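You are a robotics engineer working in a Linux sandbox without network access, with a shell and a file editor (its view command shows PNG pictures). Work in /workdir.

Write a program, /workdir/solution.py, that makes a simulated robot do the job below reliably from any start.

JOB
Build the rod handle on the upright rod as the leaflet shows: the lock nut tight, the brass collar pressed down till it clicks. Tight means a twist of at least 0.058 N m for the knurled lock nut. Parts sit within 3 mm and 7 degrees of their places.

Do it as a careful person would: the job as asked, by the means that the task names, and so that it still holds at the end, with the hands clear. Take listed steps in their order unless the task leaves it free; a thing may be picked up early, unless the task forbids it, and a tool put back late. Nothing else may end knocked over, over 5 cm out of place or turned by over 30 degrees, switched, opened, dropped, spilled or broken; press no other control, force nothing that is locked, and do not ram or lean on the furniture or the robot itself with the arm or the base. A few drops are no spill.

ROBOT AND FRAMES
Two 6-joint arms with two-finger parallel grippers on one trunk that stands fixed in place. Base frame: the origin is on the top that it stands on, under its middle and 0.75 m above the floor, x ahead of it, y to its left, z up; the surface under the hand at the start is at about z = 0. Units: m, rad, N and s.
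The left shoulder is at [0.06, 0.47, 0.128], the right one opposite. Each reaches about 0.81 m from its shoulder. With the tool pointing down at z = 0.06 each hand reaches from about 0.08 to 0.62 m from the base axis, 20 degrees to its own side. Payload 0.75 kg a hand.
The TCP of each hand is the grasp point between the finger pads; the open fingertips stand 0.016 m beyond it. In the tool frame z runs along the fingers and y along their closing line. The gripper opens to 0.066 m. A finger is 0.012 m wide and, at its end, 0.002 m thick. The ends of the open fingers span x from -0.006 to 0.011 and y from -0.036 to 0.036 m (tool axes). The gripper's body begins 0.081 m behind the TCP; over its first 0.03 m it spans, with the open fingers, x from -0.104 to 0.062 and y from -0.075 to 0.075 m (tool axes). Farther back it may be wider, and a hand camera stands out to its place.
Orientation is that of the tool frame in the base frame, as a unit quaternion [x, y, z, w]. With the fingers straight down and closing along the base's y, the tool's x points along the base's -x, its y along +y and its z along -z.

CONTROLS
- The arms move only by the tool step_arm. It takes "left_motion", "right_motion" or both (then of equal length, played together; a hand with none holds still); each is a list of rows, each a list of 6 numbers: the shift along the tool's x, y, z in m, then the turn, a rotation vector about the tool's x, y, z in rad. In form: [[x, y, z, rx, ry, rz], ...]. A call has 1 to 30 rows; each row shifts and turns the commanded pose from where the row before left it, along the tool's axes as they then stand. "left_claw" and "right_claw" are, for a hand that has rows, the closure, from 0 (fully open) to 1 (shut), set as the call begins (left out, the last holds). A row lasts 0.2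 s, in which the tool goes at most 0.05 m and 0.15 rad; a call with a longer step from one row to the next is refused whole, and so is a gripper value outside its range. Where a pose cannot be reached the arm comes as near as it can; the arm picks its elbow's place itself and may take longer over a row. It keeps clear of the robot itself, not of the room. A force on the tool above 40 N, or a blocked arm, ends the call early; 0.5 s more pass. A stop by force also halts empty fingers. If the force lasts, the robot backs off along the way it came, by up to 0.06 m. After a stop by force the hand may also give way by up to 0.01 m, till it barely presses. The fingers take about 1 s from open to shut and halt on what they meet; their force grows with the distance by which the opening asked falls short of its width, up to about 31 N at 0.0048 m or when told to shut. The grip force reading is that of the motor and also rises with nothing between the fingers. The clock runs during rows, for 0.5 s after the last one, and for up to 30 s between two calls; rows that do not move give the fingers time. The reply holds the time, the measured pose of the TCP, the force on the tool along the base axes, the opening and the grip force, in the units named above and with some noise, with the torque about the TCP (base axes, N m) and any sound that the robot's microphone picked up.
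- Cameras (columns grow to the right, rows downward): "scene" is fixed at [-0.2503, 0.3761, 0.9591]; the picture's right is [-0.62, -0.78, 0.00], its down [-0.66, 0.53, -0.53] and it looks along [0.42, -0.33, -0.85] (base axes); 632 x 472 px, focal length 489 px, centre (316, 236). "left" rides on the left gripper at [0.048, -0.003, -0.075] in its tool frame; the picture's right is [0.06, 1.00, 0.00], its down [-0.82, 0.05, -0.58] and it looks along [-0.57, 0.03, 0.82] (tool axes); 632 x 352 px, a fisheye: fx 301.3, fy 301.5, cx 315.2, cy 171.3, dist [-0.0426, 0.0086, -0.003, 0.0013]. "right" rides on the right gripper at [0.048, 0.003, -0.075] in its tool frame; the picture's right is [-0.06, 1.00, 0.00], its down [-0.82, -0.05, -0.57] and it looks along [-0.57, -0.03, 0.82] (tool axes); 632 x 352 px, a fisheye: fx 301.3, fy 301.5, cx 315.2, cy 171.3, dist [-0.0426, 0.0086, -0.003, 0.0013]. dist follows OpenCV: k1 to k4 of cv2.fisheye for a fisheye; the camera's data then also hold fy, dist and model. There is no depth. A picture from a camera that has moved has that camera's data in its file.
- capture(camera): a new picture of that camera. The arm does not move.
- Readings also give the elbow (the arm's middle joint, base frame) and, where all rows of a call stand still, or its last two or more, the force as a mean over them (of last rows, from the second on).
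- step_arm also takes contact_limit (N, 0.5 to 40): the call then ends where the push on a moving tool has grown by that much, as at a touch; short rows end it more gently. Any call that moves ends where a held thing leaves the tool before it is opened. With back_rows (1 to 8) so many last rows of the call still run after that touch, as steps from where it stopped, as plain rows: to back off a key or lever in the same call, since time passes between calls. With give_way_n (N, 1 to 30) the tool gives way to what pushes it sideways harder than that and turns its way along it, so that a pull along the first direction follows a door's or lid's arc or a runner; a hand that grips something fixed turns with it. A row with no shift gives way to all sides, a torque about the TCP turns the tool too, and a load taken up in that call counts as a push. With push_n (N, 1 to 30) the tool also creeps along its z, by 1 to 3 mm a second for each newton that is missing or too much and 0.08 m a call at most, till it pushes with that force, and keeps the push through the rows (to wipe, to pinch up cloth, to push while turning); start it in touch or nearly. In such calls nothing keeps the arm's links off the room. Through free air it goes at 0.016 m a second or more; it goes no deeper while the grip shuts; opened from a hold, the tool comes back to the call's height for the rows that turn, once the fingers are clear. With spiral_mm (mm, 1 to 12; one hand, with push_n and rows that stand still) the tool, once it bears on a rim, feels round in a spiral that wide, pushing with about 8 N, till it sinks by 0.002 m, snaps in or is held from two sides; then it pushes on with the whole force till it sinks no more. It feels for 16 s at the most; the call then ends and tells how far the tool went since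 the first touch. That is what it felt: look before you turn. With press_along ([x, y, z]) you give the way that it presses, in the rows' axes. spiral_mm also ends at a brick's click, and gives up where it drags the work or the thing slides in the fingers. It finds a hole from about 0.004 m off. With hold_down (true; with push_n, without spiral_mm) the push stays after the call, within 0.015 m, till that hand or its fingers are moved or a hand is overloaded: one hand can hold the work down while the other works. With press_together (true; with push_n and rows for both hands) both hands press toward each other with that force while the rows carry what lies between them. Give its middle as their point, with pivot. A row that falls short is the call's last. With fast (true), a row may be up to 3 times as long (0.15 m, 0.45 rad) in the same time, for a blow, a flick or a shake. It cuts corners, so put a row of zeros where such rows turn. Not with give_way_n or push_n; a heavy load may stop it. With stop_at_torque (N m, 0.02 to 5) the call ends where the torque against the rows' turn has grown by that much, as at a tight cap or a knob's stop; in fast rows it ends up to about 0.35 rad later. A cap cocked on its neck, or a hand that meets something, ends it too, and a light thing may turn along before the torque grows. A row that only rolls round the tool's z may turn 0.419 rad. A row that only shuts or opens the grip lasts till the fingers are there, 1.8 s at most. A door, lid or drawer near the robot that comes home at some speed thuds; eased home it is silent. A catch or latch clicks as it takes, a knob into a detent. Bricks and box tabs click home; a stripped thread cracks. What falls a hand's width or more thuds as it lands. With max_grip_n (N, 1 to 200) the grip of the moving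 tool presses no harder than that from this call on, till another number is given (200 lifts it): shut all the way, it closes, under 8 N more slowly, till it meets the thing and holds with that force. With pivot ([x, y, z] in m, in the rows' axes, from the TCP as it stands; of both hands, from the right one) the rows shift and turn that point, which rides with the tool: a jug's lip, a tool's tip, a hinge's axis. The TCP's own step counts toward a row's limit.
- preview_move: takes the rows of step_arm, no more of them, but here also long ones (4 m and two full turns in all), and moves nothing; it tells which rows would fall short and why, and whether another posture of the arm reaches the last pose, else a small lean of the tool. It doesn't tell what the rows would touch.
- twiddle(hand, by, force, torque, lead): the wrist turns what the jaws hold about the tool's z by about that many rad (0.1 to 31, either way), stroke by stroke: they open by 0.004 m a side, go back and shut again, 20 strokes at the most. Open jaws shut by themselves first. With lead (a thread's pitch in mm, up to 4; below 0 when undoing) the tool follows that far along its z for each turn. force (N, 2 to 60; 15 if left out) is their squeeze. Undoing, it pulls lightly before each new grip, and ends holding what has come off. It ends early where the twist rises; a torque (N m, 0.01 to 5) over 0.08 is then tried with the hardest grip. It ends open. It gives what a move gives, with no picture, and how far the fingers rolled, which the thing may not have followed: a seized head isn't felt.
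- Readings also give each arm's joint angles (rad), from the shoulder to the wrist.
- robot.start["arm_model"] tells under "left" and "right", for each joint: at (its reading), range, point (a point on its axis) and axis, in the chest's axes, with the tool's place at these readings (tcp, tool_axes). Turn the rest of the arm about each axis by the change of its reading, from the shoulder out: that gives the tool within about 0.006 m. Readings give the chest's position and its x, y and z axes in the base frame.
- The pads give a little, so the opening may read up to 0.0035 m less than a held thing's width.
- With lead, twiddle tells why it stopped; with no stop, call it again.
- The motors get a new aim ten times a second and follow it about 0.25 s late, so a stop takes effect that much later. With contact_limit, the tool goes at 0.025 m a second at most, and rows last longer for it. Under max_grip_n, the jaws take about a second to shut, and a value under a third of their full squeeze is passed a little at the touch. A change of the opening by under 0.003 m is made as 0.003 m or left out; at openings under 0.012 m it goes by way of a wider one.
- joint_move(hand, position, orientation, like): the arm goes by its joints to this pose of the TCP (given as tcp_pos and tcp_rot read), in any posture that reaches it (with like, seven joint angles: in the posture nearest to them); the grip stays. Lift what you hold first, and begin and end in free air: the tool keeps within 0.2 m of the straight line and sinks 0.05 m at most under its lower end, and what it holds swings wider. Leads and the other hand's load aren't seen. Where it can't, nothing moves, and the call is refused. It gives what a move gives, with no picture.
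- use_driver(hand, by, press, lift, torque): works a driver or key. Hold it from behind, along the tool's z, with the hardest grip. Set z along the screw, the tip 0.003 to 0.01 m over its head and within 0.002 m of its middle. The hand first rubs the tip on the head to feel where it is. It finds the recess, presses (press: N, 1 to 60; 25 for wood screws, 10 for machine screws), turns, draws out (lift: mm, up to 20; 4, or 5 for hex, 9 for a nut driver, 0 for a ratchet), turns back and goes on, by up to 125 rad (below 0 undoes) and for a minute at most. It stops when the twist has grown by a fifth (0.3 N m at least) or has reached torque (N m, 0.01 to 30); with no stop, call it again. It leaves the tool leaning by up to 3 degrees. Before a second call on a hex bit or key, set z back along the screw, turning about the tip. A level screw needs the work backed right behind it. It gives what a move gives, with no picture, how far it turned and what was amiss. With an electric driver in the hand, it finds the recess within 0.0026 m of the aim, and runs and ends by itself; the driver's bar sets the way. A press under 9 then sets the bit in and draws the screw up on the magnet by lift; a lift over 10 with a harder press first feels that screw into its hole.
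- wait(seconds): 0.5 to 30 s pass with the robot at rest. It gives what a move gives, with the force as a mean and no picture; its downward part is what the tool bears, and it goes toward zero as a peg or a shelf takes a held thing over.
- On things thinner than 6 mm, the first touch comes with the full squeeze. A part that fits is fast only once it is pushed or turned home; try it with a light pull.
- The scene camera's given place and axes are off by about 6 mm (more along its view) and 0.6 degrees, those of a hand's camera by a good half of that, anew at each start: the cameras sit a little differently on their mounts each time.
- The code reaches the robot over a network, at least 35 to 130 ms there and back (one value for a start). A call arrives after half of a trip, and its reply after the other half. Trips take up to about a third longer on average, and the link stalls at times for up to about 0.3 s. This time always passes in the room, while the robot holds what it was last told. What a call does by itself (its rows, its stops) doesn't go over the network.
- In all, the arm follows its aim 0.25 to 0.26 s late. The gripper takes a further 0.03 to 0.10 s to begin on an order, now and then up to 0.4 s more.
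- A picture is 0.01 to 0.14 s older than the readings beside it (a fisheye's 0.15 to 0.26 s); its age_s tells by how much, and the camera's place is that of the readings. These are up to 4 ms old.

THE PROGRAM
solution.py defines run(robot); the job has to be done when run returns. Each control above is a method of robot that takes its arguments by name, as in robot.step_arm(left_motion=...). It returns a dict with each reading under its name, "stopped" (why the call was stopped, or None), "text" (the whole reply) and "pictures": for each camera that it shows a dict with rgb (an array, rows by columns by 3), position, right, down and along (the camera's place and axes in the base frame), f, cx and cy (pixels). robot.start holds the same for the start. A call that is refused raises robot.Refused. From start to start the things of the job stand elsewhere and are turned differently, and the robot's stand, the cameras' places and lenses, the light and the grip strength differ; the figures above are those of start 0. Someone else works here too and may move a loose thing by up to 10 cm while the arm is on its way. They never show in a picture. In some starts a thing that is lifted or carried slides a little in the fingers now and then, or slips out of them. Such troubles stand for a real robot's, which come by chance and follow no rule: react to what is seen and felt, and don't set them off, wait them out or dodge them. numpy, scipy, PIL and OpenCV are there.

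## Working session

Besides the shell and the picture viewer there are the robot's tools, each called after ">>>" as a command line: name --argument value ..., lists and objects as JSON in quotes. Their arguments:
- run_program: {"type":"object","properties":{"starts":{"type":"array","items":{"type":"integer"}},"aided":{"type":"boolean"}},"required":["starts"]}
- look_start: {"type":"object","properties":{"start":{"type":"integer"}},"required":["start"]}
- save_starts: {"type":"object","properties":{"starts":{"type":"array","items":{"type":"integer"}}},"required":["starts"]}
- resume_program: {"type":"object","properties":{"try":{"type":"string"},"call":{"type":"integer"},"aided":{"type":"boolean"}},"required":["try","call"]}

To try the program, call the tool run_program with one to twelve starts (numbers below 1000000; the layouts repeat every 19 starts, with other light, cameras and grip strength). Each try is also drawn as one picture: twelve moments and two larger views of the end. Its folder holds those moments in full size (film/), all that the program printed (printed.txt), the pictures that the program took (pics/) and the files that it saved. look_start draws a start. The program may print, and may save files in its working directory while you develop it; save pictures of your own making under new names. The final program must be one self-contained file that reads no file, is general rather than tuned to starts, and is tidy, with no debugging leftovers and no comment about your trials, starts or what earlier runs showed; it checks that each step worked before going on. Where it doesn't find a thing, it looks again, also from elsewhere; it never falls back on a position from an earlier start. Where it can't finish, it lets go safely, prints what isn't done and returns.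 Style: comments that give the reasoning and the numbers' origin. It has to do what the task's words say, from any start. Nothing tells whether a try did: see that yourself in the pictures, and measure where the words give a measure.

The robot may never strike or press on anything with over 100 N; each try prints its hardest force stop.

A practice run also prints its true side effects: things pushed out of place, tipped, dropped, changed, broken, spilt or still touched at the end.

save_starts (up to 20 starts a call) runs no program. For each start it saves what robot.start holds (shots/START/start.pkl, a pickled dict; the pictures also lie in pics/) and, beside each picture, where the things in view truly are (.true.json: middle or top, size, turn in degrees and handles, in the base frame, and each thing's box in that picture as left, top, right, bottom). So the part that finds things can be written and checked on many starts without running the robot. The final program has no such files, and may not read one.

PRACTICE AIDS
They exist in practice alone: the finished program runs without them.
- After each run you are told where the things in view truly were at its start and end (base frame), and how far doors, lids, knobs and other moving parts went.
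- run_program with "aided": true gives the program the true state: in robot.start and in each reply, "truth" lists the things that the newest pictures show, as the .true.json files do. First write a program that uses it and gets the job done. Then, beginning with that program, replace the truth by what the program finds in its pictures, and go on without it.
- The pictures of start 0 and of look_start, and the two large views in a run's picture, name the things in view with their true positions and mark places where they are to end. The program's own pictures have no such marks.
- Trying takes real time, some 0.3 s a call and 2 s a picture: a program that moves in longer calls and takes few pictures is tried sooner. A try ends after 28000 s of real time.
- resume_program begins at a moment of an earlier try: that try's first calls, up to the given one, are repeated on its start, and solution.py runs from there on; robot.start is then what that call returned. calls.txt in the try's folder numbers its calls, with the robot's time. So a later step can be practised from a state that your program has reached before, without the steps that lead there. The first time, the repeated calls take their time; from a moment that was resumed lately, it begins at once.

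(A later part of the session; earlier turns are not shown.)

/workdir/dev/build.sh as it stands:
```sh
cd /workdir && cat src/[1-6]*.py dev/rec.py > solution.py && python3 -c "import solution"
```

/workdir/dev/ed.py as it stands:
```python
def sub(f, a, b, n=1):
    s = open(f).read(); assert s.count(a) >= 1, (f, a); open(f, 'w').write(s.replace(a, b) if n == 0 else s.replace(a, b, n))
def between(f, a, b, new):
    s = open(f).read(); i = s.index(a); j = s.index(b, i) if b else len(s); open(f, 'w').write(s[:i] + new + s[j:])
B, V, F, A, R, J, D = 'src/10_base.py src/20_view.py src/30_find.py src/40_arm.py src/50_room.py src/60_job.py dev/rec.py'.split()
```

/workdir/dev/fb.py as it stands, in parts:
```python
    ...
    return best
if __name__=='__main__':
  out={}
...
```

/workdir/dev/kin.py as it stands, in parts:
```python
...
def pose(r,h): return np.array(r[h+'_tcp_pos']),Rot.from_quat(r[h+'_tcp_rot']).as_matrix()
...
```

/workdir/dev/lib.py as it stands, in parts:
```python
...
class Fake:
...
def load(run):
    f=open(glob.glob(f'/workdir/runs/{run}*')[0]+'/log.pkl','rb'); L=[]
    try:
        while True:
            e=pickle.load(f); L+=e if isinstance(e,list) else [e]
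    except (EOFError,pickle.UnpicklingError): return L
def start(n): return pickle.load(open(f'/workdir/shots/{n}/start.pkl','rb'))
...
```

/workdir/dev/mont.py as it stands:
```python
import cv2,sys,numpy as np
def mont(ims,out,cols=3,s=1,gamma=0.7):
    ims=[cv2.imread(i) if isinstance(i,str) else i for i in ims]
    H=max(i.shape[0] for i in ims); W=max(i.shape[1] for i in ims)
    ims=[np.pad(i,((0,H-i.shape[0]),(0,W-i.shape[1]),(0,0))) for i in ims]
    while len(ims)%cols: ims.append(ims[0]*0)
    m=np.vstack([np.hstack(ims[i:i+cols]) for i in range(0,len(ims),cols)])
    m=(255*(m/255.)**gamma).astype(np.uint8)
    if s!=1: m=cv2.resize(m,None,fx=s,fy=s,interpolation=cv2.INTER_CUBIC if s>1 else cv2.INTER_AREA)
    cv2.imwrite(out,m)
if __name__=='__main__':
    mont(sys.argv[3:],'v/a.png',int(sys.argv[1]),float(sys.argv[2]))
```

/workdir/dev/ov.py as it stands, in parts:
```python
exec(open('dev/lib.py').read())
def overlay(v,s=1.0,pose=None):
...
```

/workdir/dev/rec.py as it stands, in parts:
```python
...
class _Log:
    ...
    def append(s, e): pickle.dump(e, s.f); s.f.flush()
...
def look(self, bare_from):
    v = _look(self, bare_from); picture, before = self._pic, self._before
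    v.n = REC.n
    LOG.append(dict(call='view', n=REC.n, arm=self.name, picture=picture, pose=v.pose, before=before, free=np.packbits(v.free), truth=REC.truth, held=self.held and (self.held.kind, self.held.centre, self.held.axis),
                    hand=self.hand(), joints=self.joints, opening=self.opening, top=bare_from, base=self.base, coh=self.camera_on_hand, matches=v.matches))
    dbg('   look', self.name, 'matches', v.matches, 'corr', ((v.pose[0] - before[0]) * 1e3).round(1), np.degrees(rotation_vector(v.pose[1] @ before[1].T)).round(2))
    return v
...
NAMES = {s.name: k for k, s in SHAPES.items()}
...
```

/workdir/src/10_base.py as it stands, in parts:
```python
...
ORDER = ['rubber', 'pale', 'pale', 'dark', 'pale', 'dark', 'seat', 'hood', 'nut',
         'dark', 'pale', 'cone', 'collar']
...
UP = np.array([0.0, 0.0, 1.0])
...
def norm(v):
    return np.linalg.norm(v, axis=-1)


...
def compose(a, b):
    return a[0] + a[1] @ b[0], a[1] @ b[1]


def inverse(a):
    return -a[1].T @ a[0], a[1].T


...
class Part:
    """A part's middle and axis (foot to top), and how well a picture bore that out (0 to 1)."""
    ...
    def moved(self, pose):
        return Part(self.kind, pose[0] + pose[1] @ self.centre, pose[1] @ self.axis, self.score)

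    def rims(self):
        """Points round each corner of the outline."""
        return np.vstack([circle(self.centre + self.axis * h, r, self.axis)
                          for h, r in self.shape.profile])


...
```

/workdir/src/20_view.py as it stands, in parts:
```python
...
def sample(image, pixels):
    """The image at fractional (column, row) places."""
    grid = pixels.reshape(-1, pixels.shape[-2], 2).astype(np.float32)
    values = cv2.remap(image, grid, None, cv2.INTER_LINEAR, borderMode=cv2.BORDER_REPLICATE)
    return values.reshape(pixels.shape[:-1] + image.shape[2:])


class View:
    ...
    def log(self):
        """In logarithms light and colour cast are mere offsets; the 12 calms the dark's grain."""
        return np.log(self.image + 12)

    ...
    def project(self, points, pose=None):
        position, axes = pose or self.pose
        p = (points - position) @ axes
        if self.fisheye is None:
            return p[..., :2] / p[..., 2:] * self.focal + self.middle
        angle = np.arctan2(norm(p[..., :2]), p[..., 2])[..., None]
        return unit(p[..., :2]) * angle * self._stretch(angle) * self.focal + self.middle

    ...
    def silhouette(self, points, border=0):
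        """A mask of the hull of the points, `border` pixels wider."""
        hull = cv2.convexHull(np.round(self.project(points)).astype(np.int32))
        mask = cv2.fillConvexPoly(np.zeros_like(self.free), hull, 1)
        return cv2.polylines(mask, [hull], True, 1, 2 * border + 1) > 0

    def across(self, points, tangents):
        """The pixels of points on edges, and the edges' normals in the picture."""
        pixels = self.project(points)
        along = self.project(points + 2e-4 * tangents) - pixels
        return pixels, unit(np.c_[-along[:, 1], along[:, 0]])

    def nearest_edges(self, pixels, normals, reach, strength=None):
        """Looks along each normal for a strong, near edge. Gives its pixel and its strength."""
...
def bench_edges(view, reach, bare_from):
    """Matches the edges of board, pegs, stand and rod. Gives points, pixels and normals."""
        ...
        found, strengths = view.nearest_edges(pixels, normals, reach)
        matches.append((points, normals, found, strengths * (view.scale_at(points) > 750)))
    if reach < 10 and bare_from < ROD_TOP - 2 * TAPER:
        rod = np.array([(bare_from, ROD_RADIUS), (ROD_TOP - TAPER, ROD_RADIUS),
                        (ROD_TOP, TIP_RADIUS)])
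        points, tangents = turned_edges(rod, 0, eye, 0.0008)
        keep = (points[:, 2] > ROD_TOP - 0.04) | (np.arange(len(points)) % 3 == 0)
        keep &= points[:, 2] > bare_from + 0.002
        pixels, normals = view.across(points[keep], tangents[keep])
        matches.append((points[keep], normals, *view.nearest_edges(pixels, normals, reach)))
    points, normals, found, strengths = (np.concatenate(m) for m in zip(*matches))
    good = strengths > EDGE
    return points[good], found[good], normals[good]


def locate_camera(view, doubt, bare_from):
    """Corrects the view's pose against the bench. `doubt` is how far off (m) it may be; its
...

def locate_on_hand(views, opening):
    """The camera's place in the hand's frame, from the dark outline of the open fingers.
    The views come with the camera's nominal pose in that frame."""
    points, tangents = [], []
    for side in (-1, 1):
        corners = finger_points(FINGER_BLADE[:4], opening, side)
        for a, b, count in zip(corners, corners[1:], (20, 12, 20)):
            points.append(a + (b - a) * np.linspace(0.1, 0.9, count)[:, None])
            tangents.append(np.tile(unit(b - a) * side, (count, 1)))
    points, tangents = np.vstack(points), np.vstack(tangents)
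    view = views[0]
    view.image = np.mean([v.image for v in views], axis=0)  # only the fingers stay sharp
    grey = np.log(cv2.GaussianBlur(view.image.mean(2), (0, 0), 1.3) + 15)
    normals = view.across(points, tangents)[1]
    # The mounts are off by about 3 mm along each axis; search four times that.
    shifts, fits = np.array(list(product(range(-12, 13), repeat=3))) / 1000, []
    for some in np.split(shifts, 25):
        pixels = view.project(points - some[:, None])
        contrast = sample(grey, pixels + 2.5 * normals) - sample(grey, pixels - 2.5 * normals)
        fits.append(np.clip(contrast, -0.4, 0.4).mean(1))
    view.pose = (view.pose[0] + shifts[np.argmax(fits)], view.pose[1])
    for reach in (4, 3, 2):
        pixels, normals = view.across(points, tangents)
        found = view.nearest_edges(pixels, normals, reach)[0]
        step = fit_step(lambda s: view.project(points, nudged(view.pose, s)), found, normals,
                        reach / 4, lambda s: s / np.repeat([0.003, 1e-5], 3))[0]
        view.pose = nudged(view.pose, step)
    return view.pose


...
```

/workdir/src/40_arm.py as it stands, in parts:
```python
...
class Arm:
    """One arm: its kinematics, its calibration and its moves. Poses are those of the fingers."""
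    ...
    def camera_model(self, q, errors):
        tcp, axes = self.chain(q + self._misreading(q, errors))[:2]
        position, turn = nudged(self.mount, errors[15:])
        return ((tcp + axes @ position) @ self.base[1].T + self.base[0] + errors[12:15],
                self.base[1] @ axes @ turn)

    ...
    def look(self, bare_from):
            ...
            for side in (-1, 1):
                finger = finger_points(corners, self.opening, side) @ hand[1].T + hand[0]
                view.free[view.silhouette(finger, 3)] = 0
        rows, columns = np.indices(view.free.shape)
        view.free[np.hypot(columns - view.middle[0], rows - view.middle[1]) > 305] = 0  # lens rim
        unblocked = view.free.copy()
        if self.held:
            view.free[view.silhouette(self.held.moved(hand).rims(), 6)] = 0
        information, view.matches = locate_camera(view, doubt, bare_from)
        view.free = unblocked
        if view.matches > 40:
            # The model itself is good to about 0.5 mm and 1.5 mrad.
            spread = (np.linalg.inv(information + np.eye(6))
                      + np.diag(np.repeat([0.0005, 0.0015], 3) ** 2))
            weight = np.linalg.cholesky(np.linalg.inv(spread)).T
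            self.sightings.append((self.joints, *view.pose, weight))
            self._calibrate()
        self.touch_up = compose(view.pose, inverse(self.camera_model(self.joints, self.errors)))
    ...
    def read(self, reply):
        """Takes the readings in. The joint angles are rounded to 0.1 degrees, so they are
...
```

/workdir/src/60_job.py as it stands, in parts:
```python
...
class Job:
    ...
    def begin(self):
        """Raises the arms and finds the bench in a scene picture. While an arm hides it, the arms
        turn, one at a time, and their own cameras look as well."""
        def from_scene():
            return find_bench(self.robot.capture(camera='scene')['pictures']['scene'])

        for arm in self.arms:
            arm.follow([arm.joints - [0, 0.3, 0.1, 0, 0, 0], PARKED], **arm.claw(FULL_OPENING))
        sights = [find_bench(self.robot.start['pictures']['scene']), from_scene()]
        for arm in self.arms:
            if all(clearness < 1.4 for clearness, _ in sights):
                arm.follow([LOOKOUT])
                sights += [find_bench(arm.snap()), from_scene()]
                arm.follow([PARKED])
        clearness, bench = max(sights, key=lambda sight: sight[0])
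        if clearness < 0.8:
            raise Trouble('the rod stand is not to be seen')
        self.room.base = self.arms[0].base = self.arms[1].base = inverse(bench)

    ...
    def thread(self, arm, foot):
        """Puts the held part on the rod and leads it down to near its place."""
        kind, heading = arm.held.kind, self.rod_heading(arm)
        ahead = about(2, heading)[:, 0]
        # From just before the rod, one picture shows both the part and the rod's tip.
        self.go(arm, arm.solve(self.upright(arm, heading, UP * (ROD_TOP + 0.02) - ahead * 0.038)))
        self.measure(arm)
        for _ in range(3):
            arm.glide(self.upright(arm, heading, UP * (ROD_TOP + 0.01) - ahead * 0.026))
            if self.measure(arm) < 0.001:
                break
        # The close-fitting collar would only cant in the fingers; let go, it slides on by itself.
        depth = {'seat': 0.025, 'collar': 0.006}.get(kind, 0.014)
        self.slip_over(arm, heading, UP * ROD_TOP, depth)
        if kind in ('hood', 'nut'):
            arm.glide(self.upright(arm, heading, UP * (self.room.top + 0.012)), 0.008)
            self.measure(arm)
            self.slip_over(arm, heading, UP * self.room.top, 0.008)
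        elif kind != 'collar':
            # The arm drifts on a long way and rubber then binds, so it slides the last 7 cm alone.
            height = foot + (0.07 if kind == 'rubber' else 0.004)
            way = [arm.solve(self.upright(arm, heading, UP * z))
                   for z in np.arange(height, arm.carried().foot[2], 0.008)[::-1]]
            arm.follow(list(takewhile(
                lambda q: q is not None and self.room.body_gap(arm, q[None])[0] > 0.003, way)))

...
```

View /workdir/v/a.png

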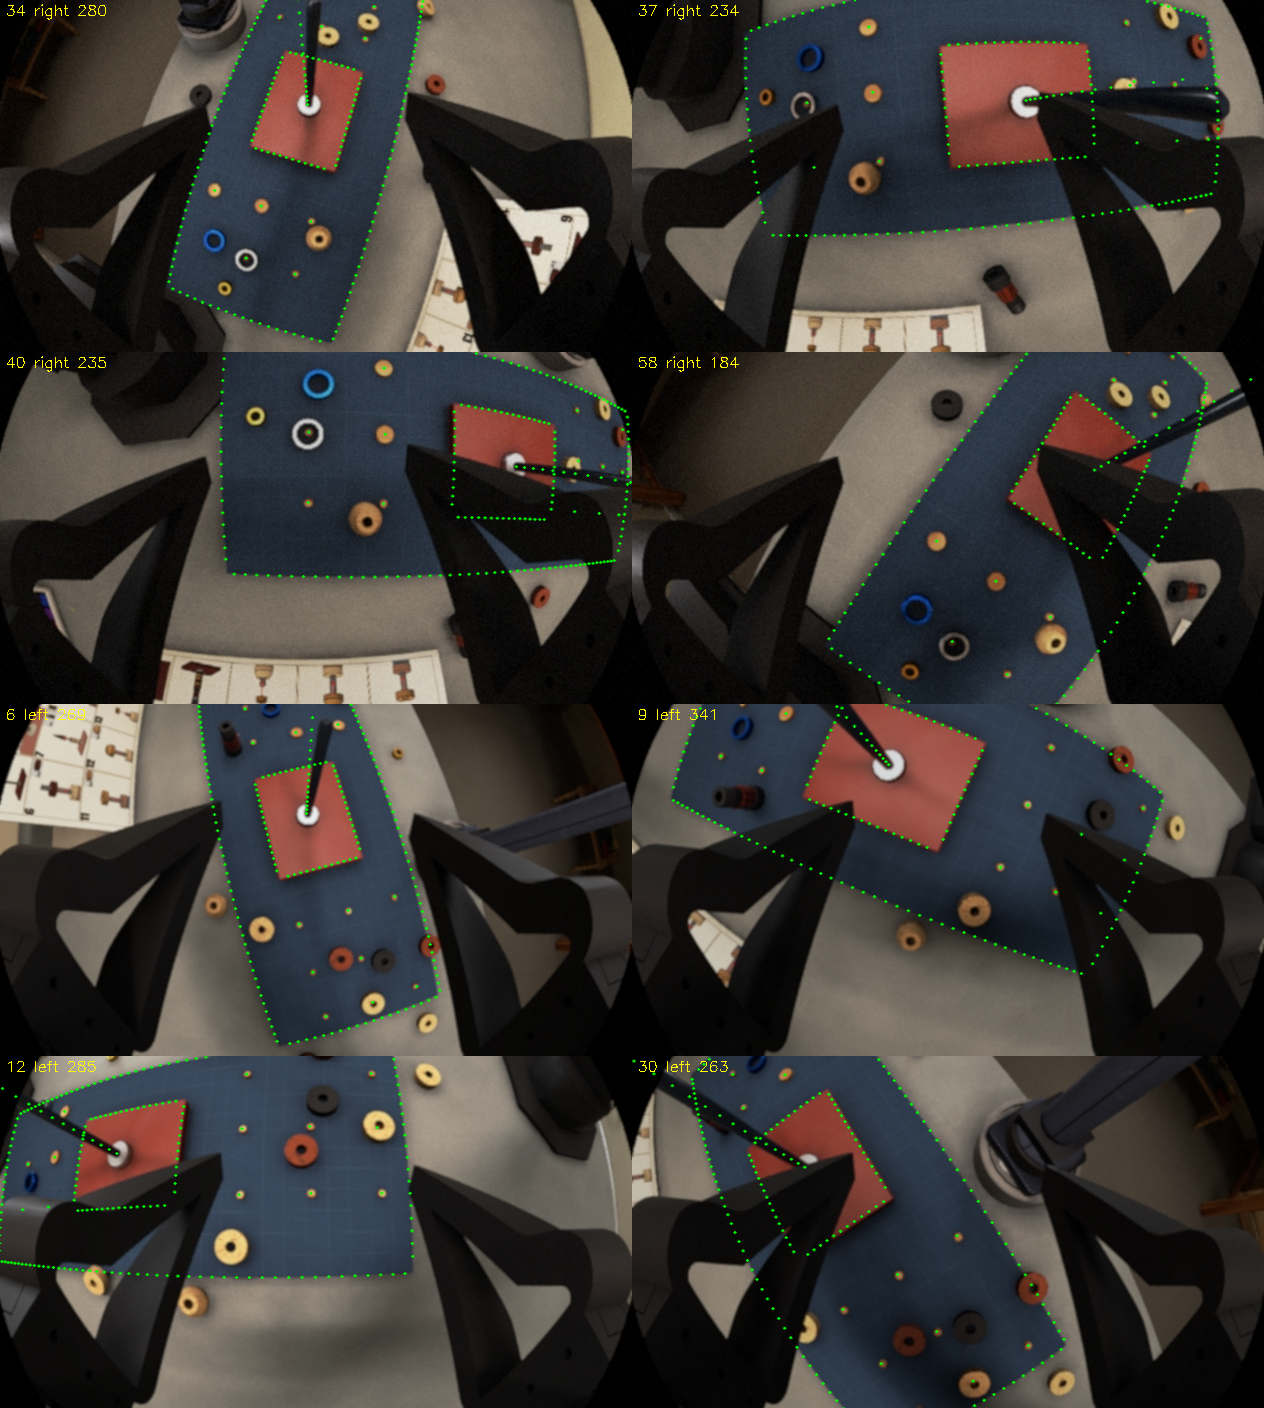

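```bash
cd /workdir; nproc; free -g | head -2; du -sh runs; ls runs/*/log.pkl | awk -F/ '{print $2}' | tr '\n' ' '; cat > dev/rp.py <<'E'
import os; os.environ['OMP_NUM_THREADS']='1'; os.environ['OPENBLAS_NUM_THREADS']='1'
exec(open('dev/lib.py').read())
cv2.setNumThreads(1)
from multiprocessing import Pool
def first(run,count):
    f=open(f'runs/{run}/log.pkl','rb'); L=[]
    try:
        while len(L)<count:
            e=pickle.load(f)
            if e['call']=='view': L.append(e)
    except Exception: pass
    return L
S0=start(0)
def replay(a):
    run,count,seed=a
    L=first(run,count)
    if len(L)<18 or L[0]['n']>14: return None
    rng=np.random.default_rng(seed)
    base=L[0]['base']
    if seed: base=(base[0]+rng.normal(size=3)*[0.008,0.008,0],base[1])
    arms={n:Arm(Fake(S0),n,base) for n in ('left','right')}
    out={'left':[],'right':[]}
    for e in L:
        arm=arms[e['arm']]; arm.joints=e['joints']; arm.opening=e['opening']; arm.held=e['held'] and Part(*e['held'])
        arm.snap=lambda: e['picture']
        globals()['locate_on_hand']=lambda *a: e['coh']
        before=arm.camera_model(arm.joints,arm.errors)
        v=arm.look(e['top'])
        out[e['arm']].append((v.matches,e['matches'],norm(v.pose[0]-before[0])*1e3,norm(v.pose[0]-e['pose'][0])*1e3,e['joints'],v.pose))
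    res=[]
    for n,o in out.items():
        r=[norm(arms[n].camera_model(x[4],arms[n].errors)[0]-x[5][0])*1e3 for x in o]
        res.append((run,n,seed,[x[0] for x in o[:3]],[x[1] for x in o[:3]],sum(x[0] for x in o)/sum(x[1] for x in o),np.mean([x[2] for x in o[2:]]),max(r),o[0][3]))
    return res
if __name__=='__main__':
    runs={}
    for p in sorted(glob.glob('runs/0[23]*/log.pkl')): runs.setdefault(p.split('start')[1],[]).append(p.split('/')[1])
    pick=[]
    for k,v in runs.items():
        for r in v[::-1]:
            L=first(r,1)
            if L and L[0]['n']<14: pick.append(r); break
    seeds=[int(x) for x in sys.argv[1:]] or [0]
    with Pool(os.cpu_count()) as P: R=[x for r in P.map(replay,[(r,18,s and s*1000+i) for s in seeds for i,r in enumerate(pick)],1) if r for x in r]
    for r in sorted(R,key=lambda r:-r[6])[:10]: print(*r[:5],np.round(r[5:],2))
    print(len(R),np.mean([r[5:] for r in R],0), 'worst resid',sorted(np.round([r[7] for r in R],1))[-8:])
E
time python3 dev/rp.py
```

```text
2
               total        used        free      shared  buff/cache   available
Mem:               3           0           3           0           0           3
9.0G	runs
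015_start19 015_start20 015_start23 015_start24 015_start27 015_start29 015_start31 015_start32 015_start33 015_start34 015_start35 015_start36 020_start19 020_start42 020_start43 020_start50 021_start19 021_start42 021_start43 021_start50 022_start38 022_start42 022_start43 022_start48 022_start49 022_start50 024_start39 024_start40 024_start41 024_start44 024_start45 024_start51 024_start52 024_start55 026_start39 026_start40 026_start41 026_start46 026_start47 026_start53 026_start54 026_start56 028_start101 029_start101 030_start57 030_start58 030_start70 030_start71 030_start72 030_start73 030_start74 030_start75 031_start52 031_start61 031_start67 031_start70 031_start72 031_start74 032_start59 032_start60 032_start63 032_start66 032_start69 032_start80 032_start89 032_start93 033_start101 033_start31 033_start47 033_start93 035_start111 035_start112 033_start93 right 0 [262, 227, 280] [262, 227, 280] [1.   5.33 9.91 0.  ]
035_start112 left 0 [269, 341, 285] [269, 341, 285] [1.   4.92 4.82 0.  ]
035_start111 right 0 [280, 234, 235] [280, 234, 235] [1.   4.39 7.35 0.  ]
026_start54 right 0 [320, 251, 249] [320, 251, 249] [1.   4.16 5.11 0.  ]
033_start101 left 0 [274, 348, 337] [274, 348, 337] [1.   3.85 9.71 0.  ]
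033_start31 right 0 [331, 372, 274] [331, 372, 274] [1.   3.83 6.88 0.  ]
026_start41 left 0 [265, 352, 318] [265, 352, 318] [1.   3.55 6.75 0.  ]
033_start101 right 0 [374, 377, 281] [374, 377, 281] [1.   3.01 7.4  0.  ]
030_start73 right 0 [375, 366, 274] [375, 366, 274] [1.  2.5 5.9 0. ]
031_start74 right 0 [395, 364, 284] [395, 364, 284] [1.  1.7 5.  0. ]
70 [1.     1.4538 2.566  0.    ] worst resid [np.float64(5.1), np.float64(5.9), np.float64(6.7), np.float64(6.9), np.float64(7.3), np.float64(7.4), np.float64(9.7), np.float64(9.9)]
real	0m22.584s
user	0m39.813s
sys	0m0.949s
```

```bash
cd /workdir; cp -r src src_034; python3 dev/rp.py 1 2 | tail -1; python3 - <<'E'
exec(open('dev/ed.py').read())
sub(V,'''        pixels, normals = view.across(points[keep], tangents[keep])
        matches.append((points[keep], normals, *view.nearest_edges(pixels, normals, reach)))
''','''        points, (pixels, normals) = points[keep], view.across(points[keep], tangents[keep])
        core = view.project(UP * (points[:, 2:] - 0.001))
        normals *= np.sign(((pixels - core) * normals).sum(1, keepdims=True))

        def brightening(line, half):
            """The rod is black. Knowing that, one flank is not taken for the other."""
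            return norm(np.maximum(sample(view.image, line + half)
                                   - sample(view.image, line - half), 0))

        matches.append((points, normals, *view.nearest_edges(pixels, normals, reach, brightening)))
''')
E
python3 dev/rp.py; python3 dev/rp.py 1 2
```

```text
140 [0.9954 1.5541 2.8654 1.4777] worst resid [np.float64(7.8), np.float64(8.6), np.float64(9.0), np.float64(9.1), np.float64(9.3), np.float64(9.7), np.float64(10.2), np.float64(12.3)]
035_start112 left 0 [451, 342, 283] [269, 341, 285] [ 1.25  1.58  3.43 14.82]
026_start53 left 0 [456, 365, 294] [465, 365, 292] [1.   1.54 2.62 0.2 ]
026_start40 left 0 [464, 356, 309] [464, 356, 309] [1.   1.53 2.51 0.  ]
032_start59 left 0 [425, 358, 310] [424, 360, 312] [1.   1.48 2.36 0.  ]
026_start46 right 0 [472, 369, 292] [489, 354, 290] [1.   1.45 2.25 0.43]
031_start70 right 0 [400, 361, 264] [420, 356, 264] [0.99 1.44 3.21 1.9 ]
033_start31 left 0 [422, 390, 298] [423, 388, 300] [1.   1.36 2.64 0.68]
031_start52 left 0 [432, 378, 317] [440, 378, 318] [0.99 1.36 2.13 0.07]
024_start44 left 0 [396, 326, 289] [396, 326, 289] [1.   1.35 3.11 0.  ]
026_start46 left 0 [454, 384, 336] [460, 381, 336] [1.   1.34 2.15 0.31]
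70 [1.0125 1.0865 1.9221 1.9699] worst resid [np.float64(2.6), np.float64(2.6), np.float64(2.6), np.float64(2.7), np.float64(2.9), np.float64(3.1), np.float64(3.2), np.float64(3.4)]
024_start51 right 2005 [258, 292, 282] [356, 378, 282] [ 0.93  4.53 12.54 13.54]
035_start112 left 1034 [448, 343, 283] [269, 341, 285] [ 1.25  1.64  3.49 14.8 ]
035_start112 left 2034 [451, 341, 285] [269, 341, 285] [ 1.25  1.59  3.54 14.79]
026_start53 left 1010 [456, 364, 291] [465, 365, 292] [1.   1.56 2.56 0.18]
026_start53 left 2010 [457, 366, 293] [465, 365, 292] [1.   1.53 2.56 0.18]
026_start40 left 2001 [463, 354, 310] [464, 356, 309] [1.   1.51 2.48 0.12]
026_start40 left 1001 [463, 354, 310] [464, 356, 309] [1.   1.51 2.54 0.09]
032_start59 left 1024 [424, 360, 310] [424, 360, 312] [1.   1.48 2.41 0.09]
032_start59 left 2024 [420, 361, 311] [424, 360, 312] [1.   1.48 2.44 0.39]
026_start46 right 1008 [473, 368, 292] [489, 354, 290] [1.   1.46 2.23 0.39]
140 [1.0113 1.1088 1.9688 2.064 ] worst resid [np.float64(2.7), np.float64(2.8), np.float64(3.1), np.float64(3.2), np.float64(3.3), np.float64(3.5), np.float64(3.5), np.float64(12.5)]
```

```bash
cd /workdir; python3 dev/rp.py 3 4 5 6 | sed -n '1,4p;$p'; python3 - <<'E'
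exec(open('dev/ed.py').read())
sub(A,'''        information, view.matches = locate_camera(view, doubt, bare_from)
''','''        for _ in range(max(3 - len(self.sightings), 1)):  # a poor guess holds a single fit back
            information, view.matches = locate_camera(view, doubt, bare_from)
''')
E
python3 dev/rp.py 0 1 2 3 4 5 6
```

```text
024_start51 right 5005 [255, 285, 285] [356, 378, 282] [ 0.79  5.95 12.46 17.29]
033_start31 right 5032 [306, 371, 272] [331, 372, 274] [ 1.04  3.68 11.51  4.64]
033_start31 right 3032 [314, 372, 275] [331, 372, 274] [1.05 2.09 8.92 5.36]
035_start112 left 4034 [447, 341, 281] [269, 341, 285] [ 1.24  1.64  3.45 14.79]
280 [1.0108 1.1135 2.0007 2.0144] worst resid [np.float64(3.5), np.float64(3.6), np.float64(3.6), np.float64(3.6), np.float64(4.0), np.float64(8.9), np.float64(11.5), np.float64(12.5)]
035_start112 left 1034 [453, 344, 280] [269, 341, 285] [ 1.25  1.63  3.45 14.82]
035_start112 left 4034 [449, 341, 286] [269, 341, 285] [ 1.25  1.62  3.47 14.81]
035_start112 left 6034 [444, 341, 285] [269, 341, 285] [ 1.24  1.61  3.44 14.85]
035_start112 left 0 [449, 340, 288] [269, 341, 285] [ 1.25  1.61  3.47 14.82]
035_start112 left 5034 [450, 342, 286] [269, 341, 285] [ 1.25  1.6   3.51 14.84]
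035_start112 left 3034 [451, 341, 289] [269, 341, 285] [ 1.25  1.57  3.46 14.8 ]
035_start112 left 2034 [453, 342, 286] [269, 341, 285] [ 1.25  1.55  3.46 14.82]
026_start53 left 1010 [455, 364, 292] [465, 365, 292] [1.   1.53 2.53 0.23]
026_start40 left 4001 [463, 353, 310] [464, 356, 309] [1.   1.53 2.55 0.32]
026_start53 left 6010 [453, 365, 295] [465, 365, 292] [1.   1.52 2.55 0.25]
490 [1.0121 1.0656 1.8426 2.0496] worst resid [np.float64(3.3), np.float64(3.4), np.float64(3.5), np.float64(3.5), np.float64(3.5), np.float64(3.5), np.float64(3.5), np.float64(3.5)]
```

```bash
cd /workdir; cat > dev/rp2.py <<'E'
__name__='x'
exec(open('dev/rp.py').read())
__name__='__main__'
def replay2(run):
    f=open(f'runs/{run}/log.pkl','rb'); arms=None; out=[]; origin=None
    while True:
        try: e=pickle.load(f)
        except Exception: break
        if e['call']=='view':
            if arms is None:
                if e['n']>14: return []
                arms={n:Arm(Fake(S0),n,e['base']) for n in ('left','right')}
            arm=arms[e['arm']]; arm.joints=e['joints']; arm.opening=e['opening']; arm.held=e['held'] and Part(*e['held'])
            arm.snap=lambda: e['picture']
            globals()['locate_on_hand']=lambda *a: e['coh']
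            v=arm.look(e['top']); last=e
            for t in e['truth'] or []:
                if t['name']=='rod stand': origin=np.array(t['centre'])*[1,1,0]
        if e['call']=='fit' and norm(e['part'][1][:2])<0.05 and origin is not None:
            p=Part(*e['part']); q=p.moved(compose(v.pose,inverse(last['pose'])))
            T=[np.array(t['centre'])-origin for t in last['truth'] if NAMES.get(t['name'])==p.kind]
            if not T: continue
            c=min(T,key=lambda c:norm(c-p.centre))
            v.free[v.silhouette(q.rims(),6)]=0
            pts,found,nr=bench_edges(v,2,last['top'])
            out.append([*(p.centre-c)*1e3,*(q.centre-c)*1e3,norm(p.centre[:2])*1e3,(pts[:,2]>0.19).sum(),sorted(set(ORDER)).index(p.kind)])
    return out
runs=[p.split('/')[1] for p in sorted(glob.glob('runs/032*/log.pkl')+glob.glob('runs/035*/log.pkl')+glob.glob('runs/026_start[45][14]/log.pkl'))]
with Pool(2) as P: R=P.map(replay2,runs,1)
for r,o in zip(runs,R):
    if o:
        o=np.array(o); o=o[norm(o[:,:3])<15]; print(r,len(o),'old',np.sqrt((o[:,:3]**2).mean(0)).round(2),norm(o[:,:2]).max().round(1),'new',np.sqrt((o[:,3:6]**2).mean(0)).round(2),norm(o[:,3:5]).max().round(1))
o=np.vstack([o for o in R if o])
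for k,kind in enumerate(sorted(set(ORDER))):
    print(kind,[np.percentile(o[(o[:,8]==k)&(o[:,6]>a)&(o[:,6]<b),7],[10,50,90]) for a,b in ((32,50),(18,32))])
E
time python3 dev/rp2.py
```

```text
026_start41 43 old [0.56 0.43 0.59] 1.3 new [0.5  0.56 0.63] 1.4
026_start54 43 old [1.02 0.63 0.7 ] 3.2 new [0.61 0.64 0.64] 1.5
032_start59 51 old [0.46 0.66 0.67] 1.4 new [0.57 0.68 0.67] 1.5
032_start60 45 old [0.39 0.52 0.79] 1.4 new [0.51 0.62 0.81] 1.6
032_start63 49 old [0.45 0.37 0.68] 1.3 new [0.46 0.5  0.73] 1.5
032_start66 43 old [0.36 0.4  0.46] 1.3 new [0.36 0.39 0.49] 1.3
032_start69 51 old [0.42 0.5  0.48] 2.2 new [0.44 0.65 0.39] 3.1
032_start80 47 old [0.4  0.4  0.67] 1.1 new [0.5  0.58 0.62] 1.3
032_start89 43 old [0.39 0.54 0.64] 1.1 new [0.45 0.81 0.53] 1.7
035_start111 69 old [3.33 0.88 0.49] 6.9 new [0.61 0.49 0.54] 1.9
035_start112 17 old [2.52 1.96 0.54] 4.2 new [0.35 0.61 0.74] 1.1
collar [array([26. , 29. , 31.8]), array([21.7, 26.5, 28.4])]
cone [array([24. , 30. , 45.6]), array([0. , 0. , 9.5])]
dark [array([ 4.6, 22. , 37. ]), array([0., 0., 0.])]
hood [array([16.2, 22. , 27.2]), array([0. , 0. , 1.4])]
nut [array([21.6, 25. , 30.6]), array([ 0.,  4., 12.])]
pale [array([ 4.6, 21. , 34.2]), array([0., 0., 0.])]
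rubber [array([ 0. , 11.5, 28.5]), array([0., 0., 0.])]
seat [array([ 0. ,  0. , 19.8]), array([ 0. ,  0. , 27.4])]
real	0m56.305s
user	1m43.521s
sys	0m4.934s
```

```bash
cd /workdir; python3 - <<'E'
exec(open('dev/ed.py').read())
between(V,"        points, (pixels, normals) = points[keep]","    points, normals, found, strengths = (np.conc",'''        points, tangents = points[keep], tangents[keep]
        pixels, normals = view.across(points, tangents)
        outward = np.sign(((pixels - view.project(points * UP)) * normals).sum(1, keepdims=True))

        def rod_strength(line, half):
            """The rod is black; knowing that, one of its flanks is not taken for the other."""
            change = sample(view.image, line + half) - sample(view.image, line - half)
            return norm(change) * ((outward * change.sum(2) > 0) | (tangents[:, 2:] < 0.99))

        matches.append((points, normals, *view.nearest_edges(pixels, normals, reach, rod_strength)))
''')
E
python3 dev/rp2.py;  python3 dev/rp.py 0 1 2 5 | sed -n '1,3p;$p'
```

```text
026_start41 43 old [0.56 0.43 0.59] 1.3 new [0.43 0.46 0.59] 1.1
026_start54 43 old [1.02 0.63 0.7 ] 3.2 new [0.58 0.53 0.68] 1.5
032_start59 51 old [0.46 0.66 0.67] 1.4 new [0.46 0.66 0.68] 1.5
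032_start60 45 old [0.39 0.52 0.79] 1.4 new [0.4  0.51 0.78] 1.4
032_start63 49 old [0.45 0.37 0.68] 1.3 new [0.46 0.36 0.68] 1.3
032_start66 43 old [0.36 0.4  0.46] 1.3 new [0.35 0.4  0.45] 1.3
032_start69 51 old [0.42 0.5  0.48] 2.2 new [0.42 0.5  0.49] 2.2
032_start80 47 old [0.4  0.4  0.67] 1.1 new [0.4  0.4  0.67] 1.1
032_start89 43 old [0.39 0.54 0.64] 1.1 new [0.38 0.55 0.64] 1.1
035_start111 69 old [3.33 0.88 0.49] 6.9 new [0.59 0.49 0.49] 1.7
035_start112 17 old [2.52 1.96 0.54] 4.2 new [0.31 0.53 0.83] 1.1
collar [array([50.7, 52. , 54. ]), array([43.2, 50.5, 54. ])]
cone [array([47.2, 54. , 61. ]), array([ 0. ,  5.5, 26.9])]
dark [array([13.6, 39. , 52.2]), array([0., 0., 0.])]
hood [array([38.2, 45. , 52. ]), array([0. , 0. , 2.6])]
nut [array([42.8, 50. , 52.2]), array([ 0. , 13. , 26.8])]
pale [array([13.6, 41. , 47.2]), array([0., 0., 0.])]
rubber [array([ 0. , 24.5, 44. ]), array([0., 0., 0.])]
seat [array([ 0.,  0., 20.]), array([ 0. ,  0. , 26.6])]
035_start112 left 1034 [460, 345, 285] [269, 341, 285] [ 1.26  1.66  3.43 14.84]
035_start112 left 0 [462, 342, 286] [269, 341, 285] [ 1.26  1.6   3.45 14.85]
035_start112 left 5034 [454, 343, 285] [269, 341, 285] [ 1.25  1.59  3.5  14.86]
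280 [1.018  1.057  1.8361 1.8094] worst resid [np.float64(3.1), np.float64(3.2), np.float64(3.3), np.float64(3.3), np.float64(3.4), np.float64(3.4), np.float64(3.5), np.float64(3.5)]
```

```bash
cd /workdir; python3 - <<'E'
exec(open('dev/ed.py').read())
sub(J,"# From just before the rod, one picture shows both the part and the rod's tip.","# From just before the rod, one picture shows both a ring and the rod's tip beyond it.")
sub(J,"- ahead * 0.038)))","- ahead * 0.044)))")
E
sh dev/build.sh; df -h . | tail -1
```

```text
/dev/vda        252G   11G   71G  13% /
```

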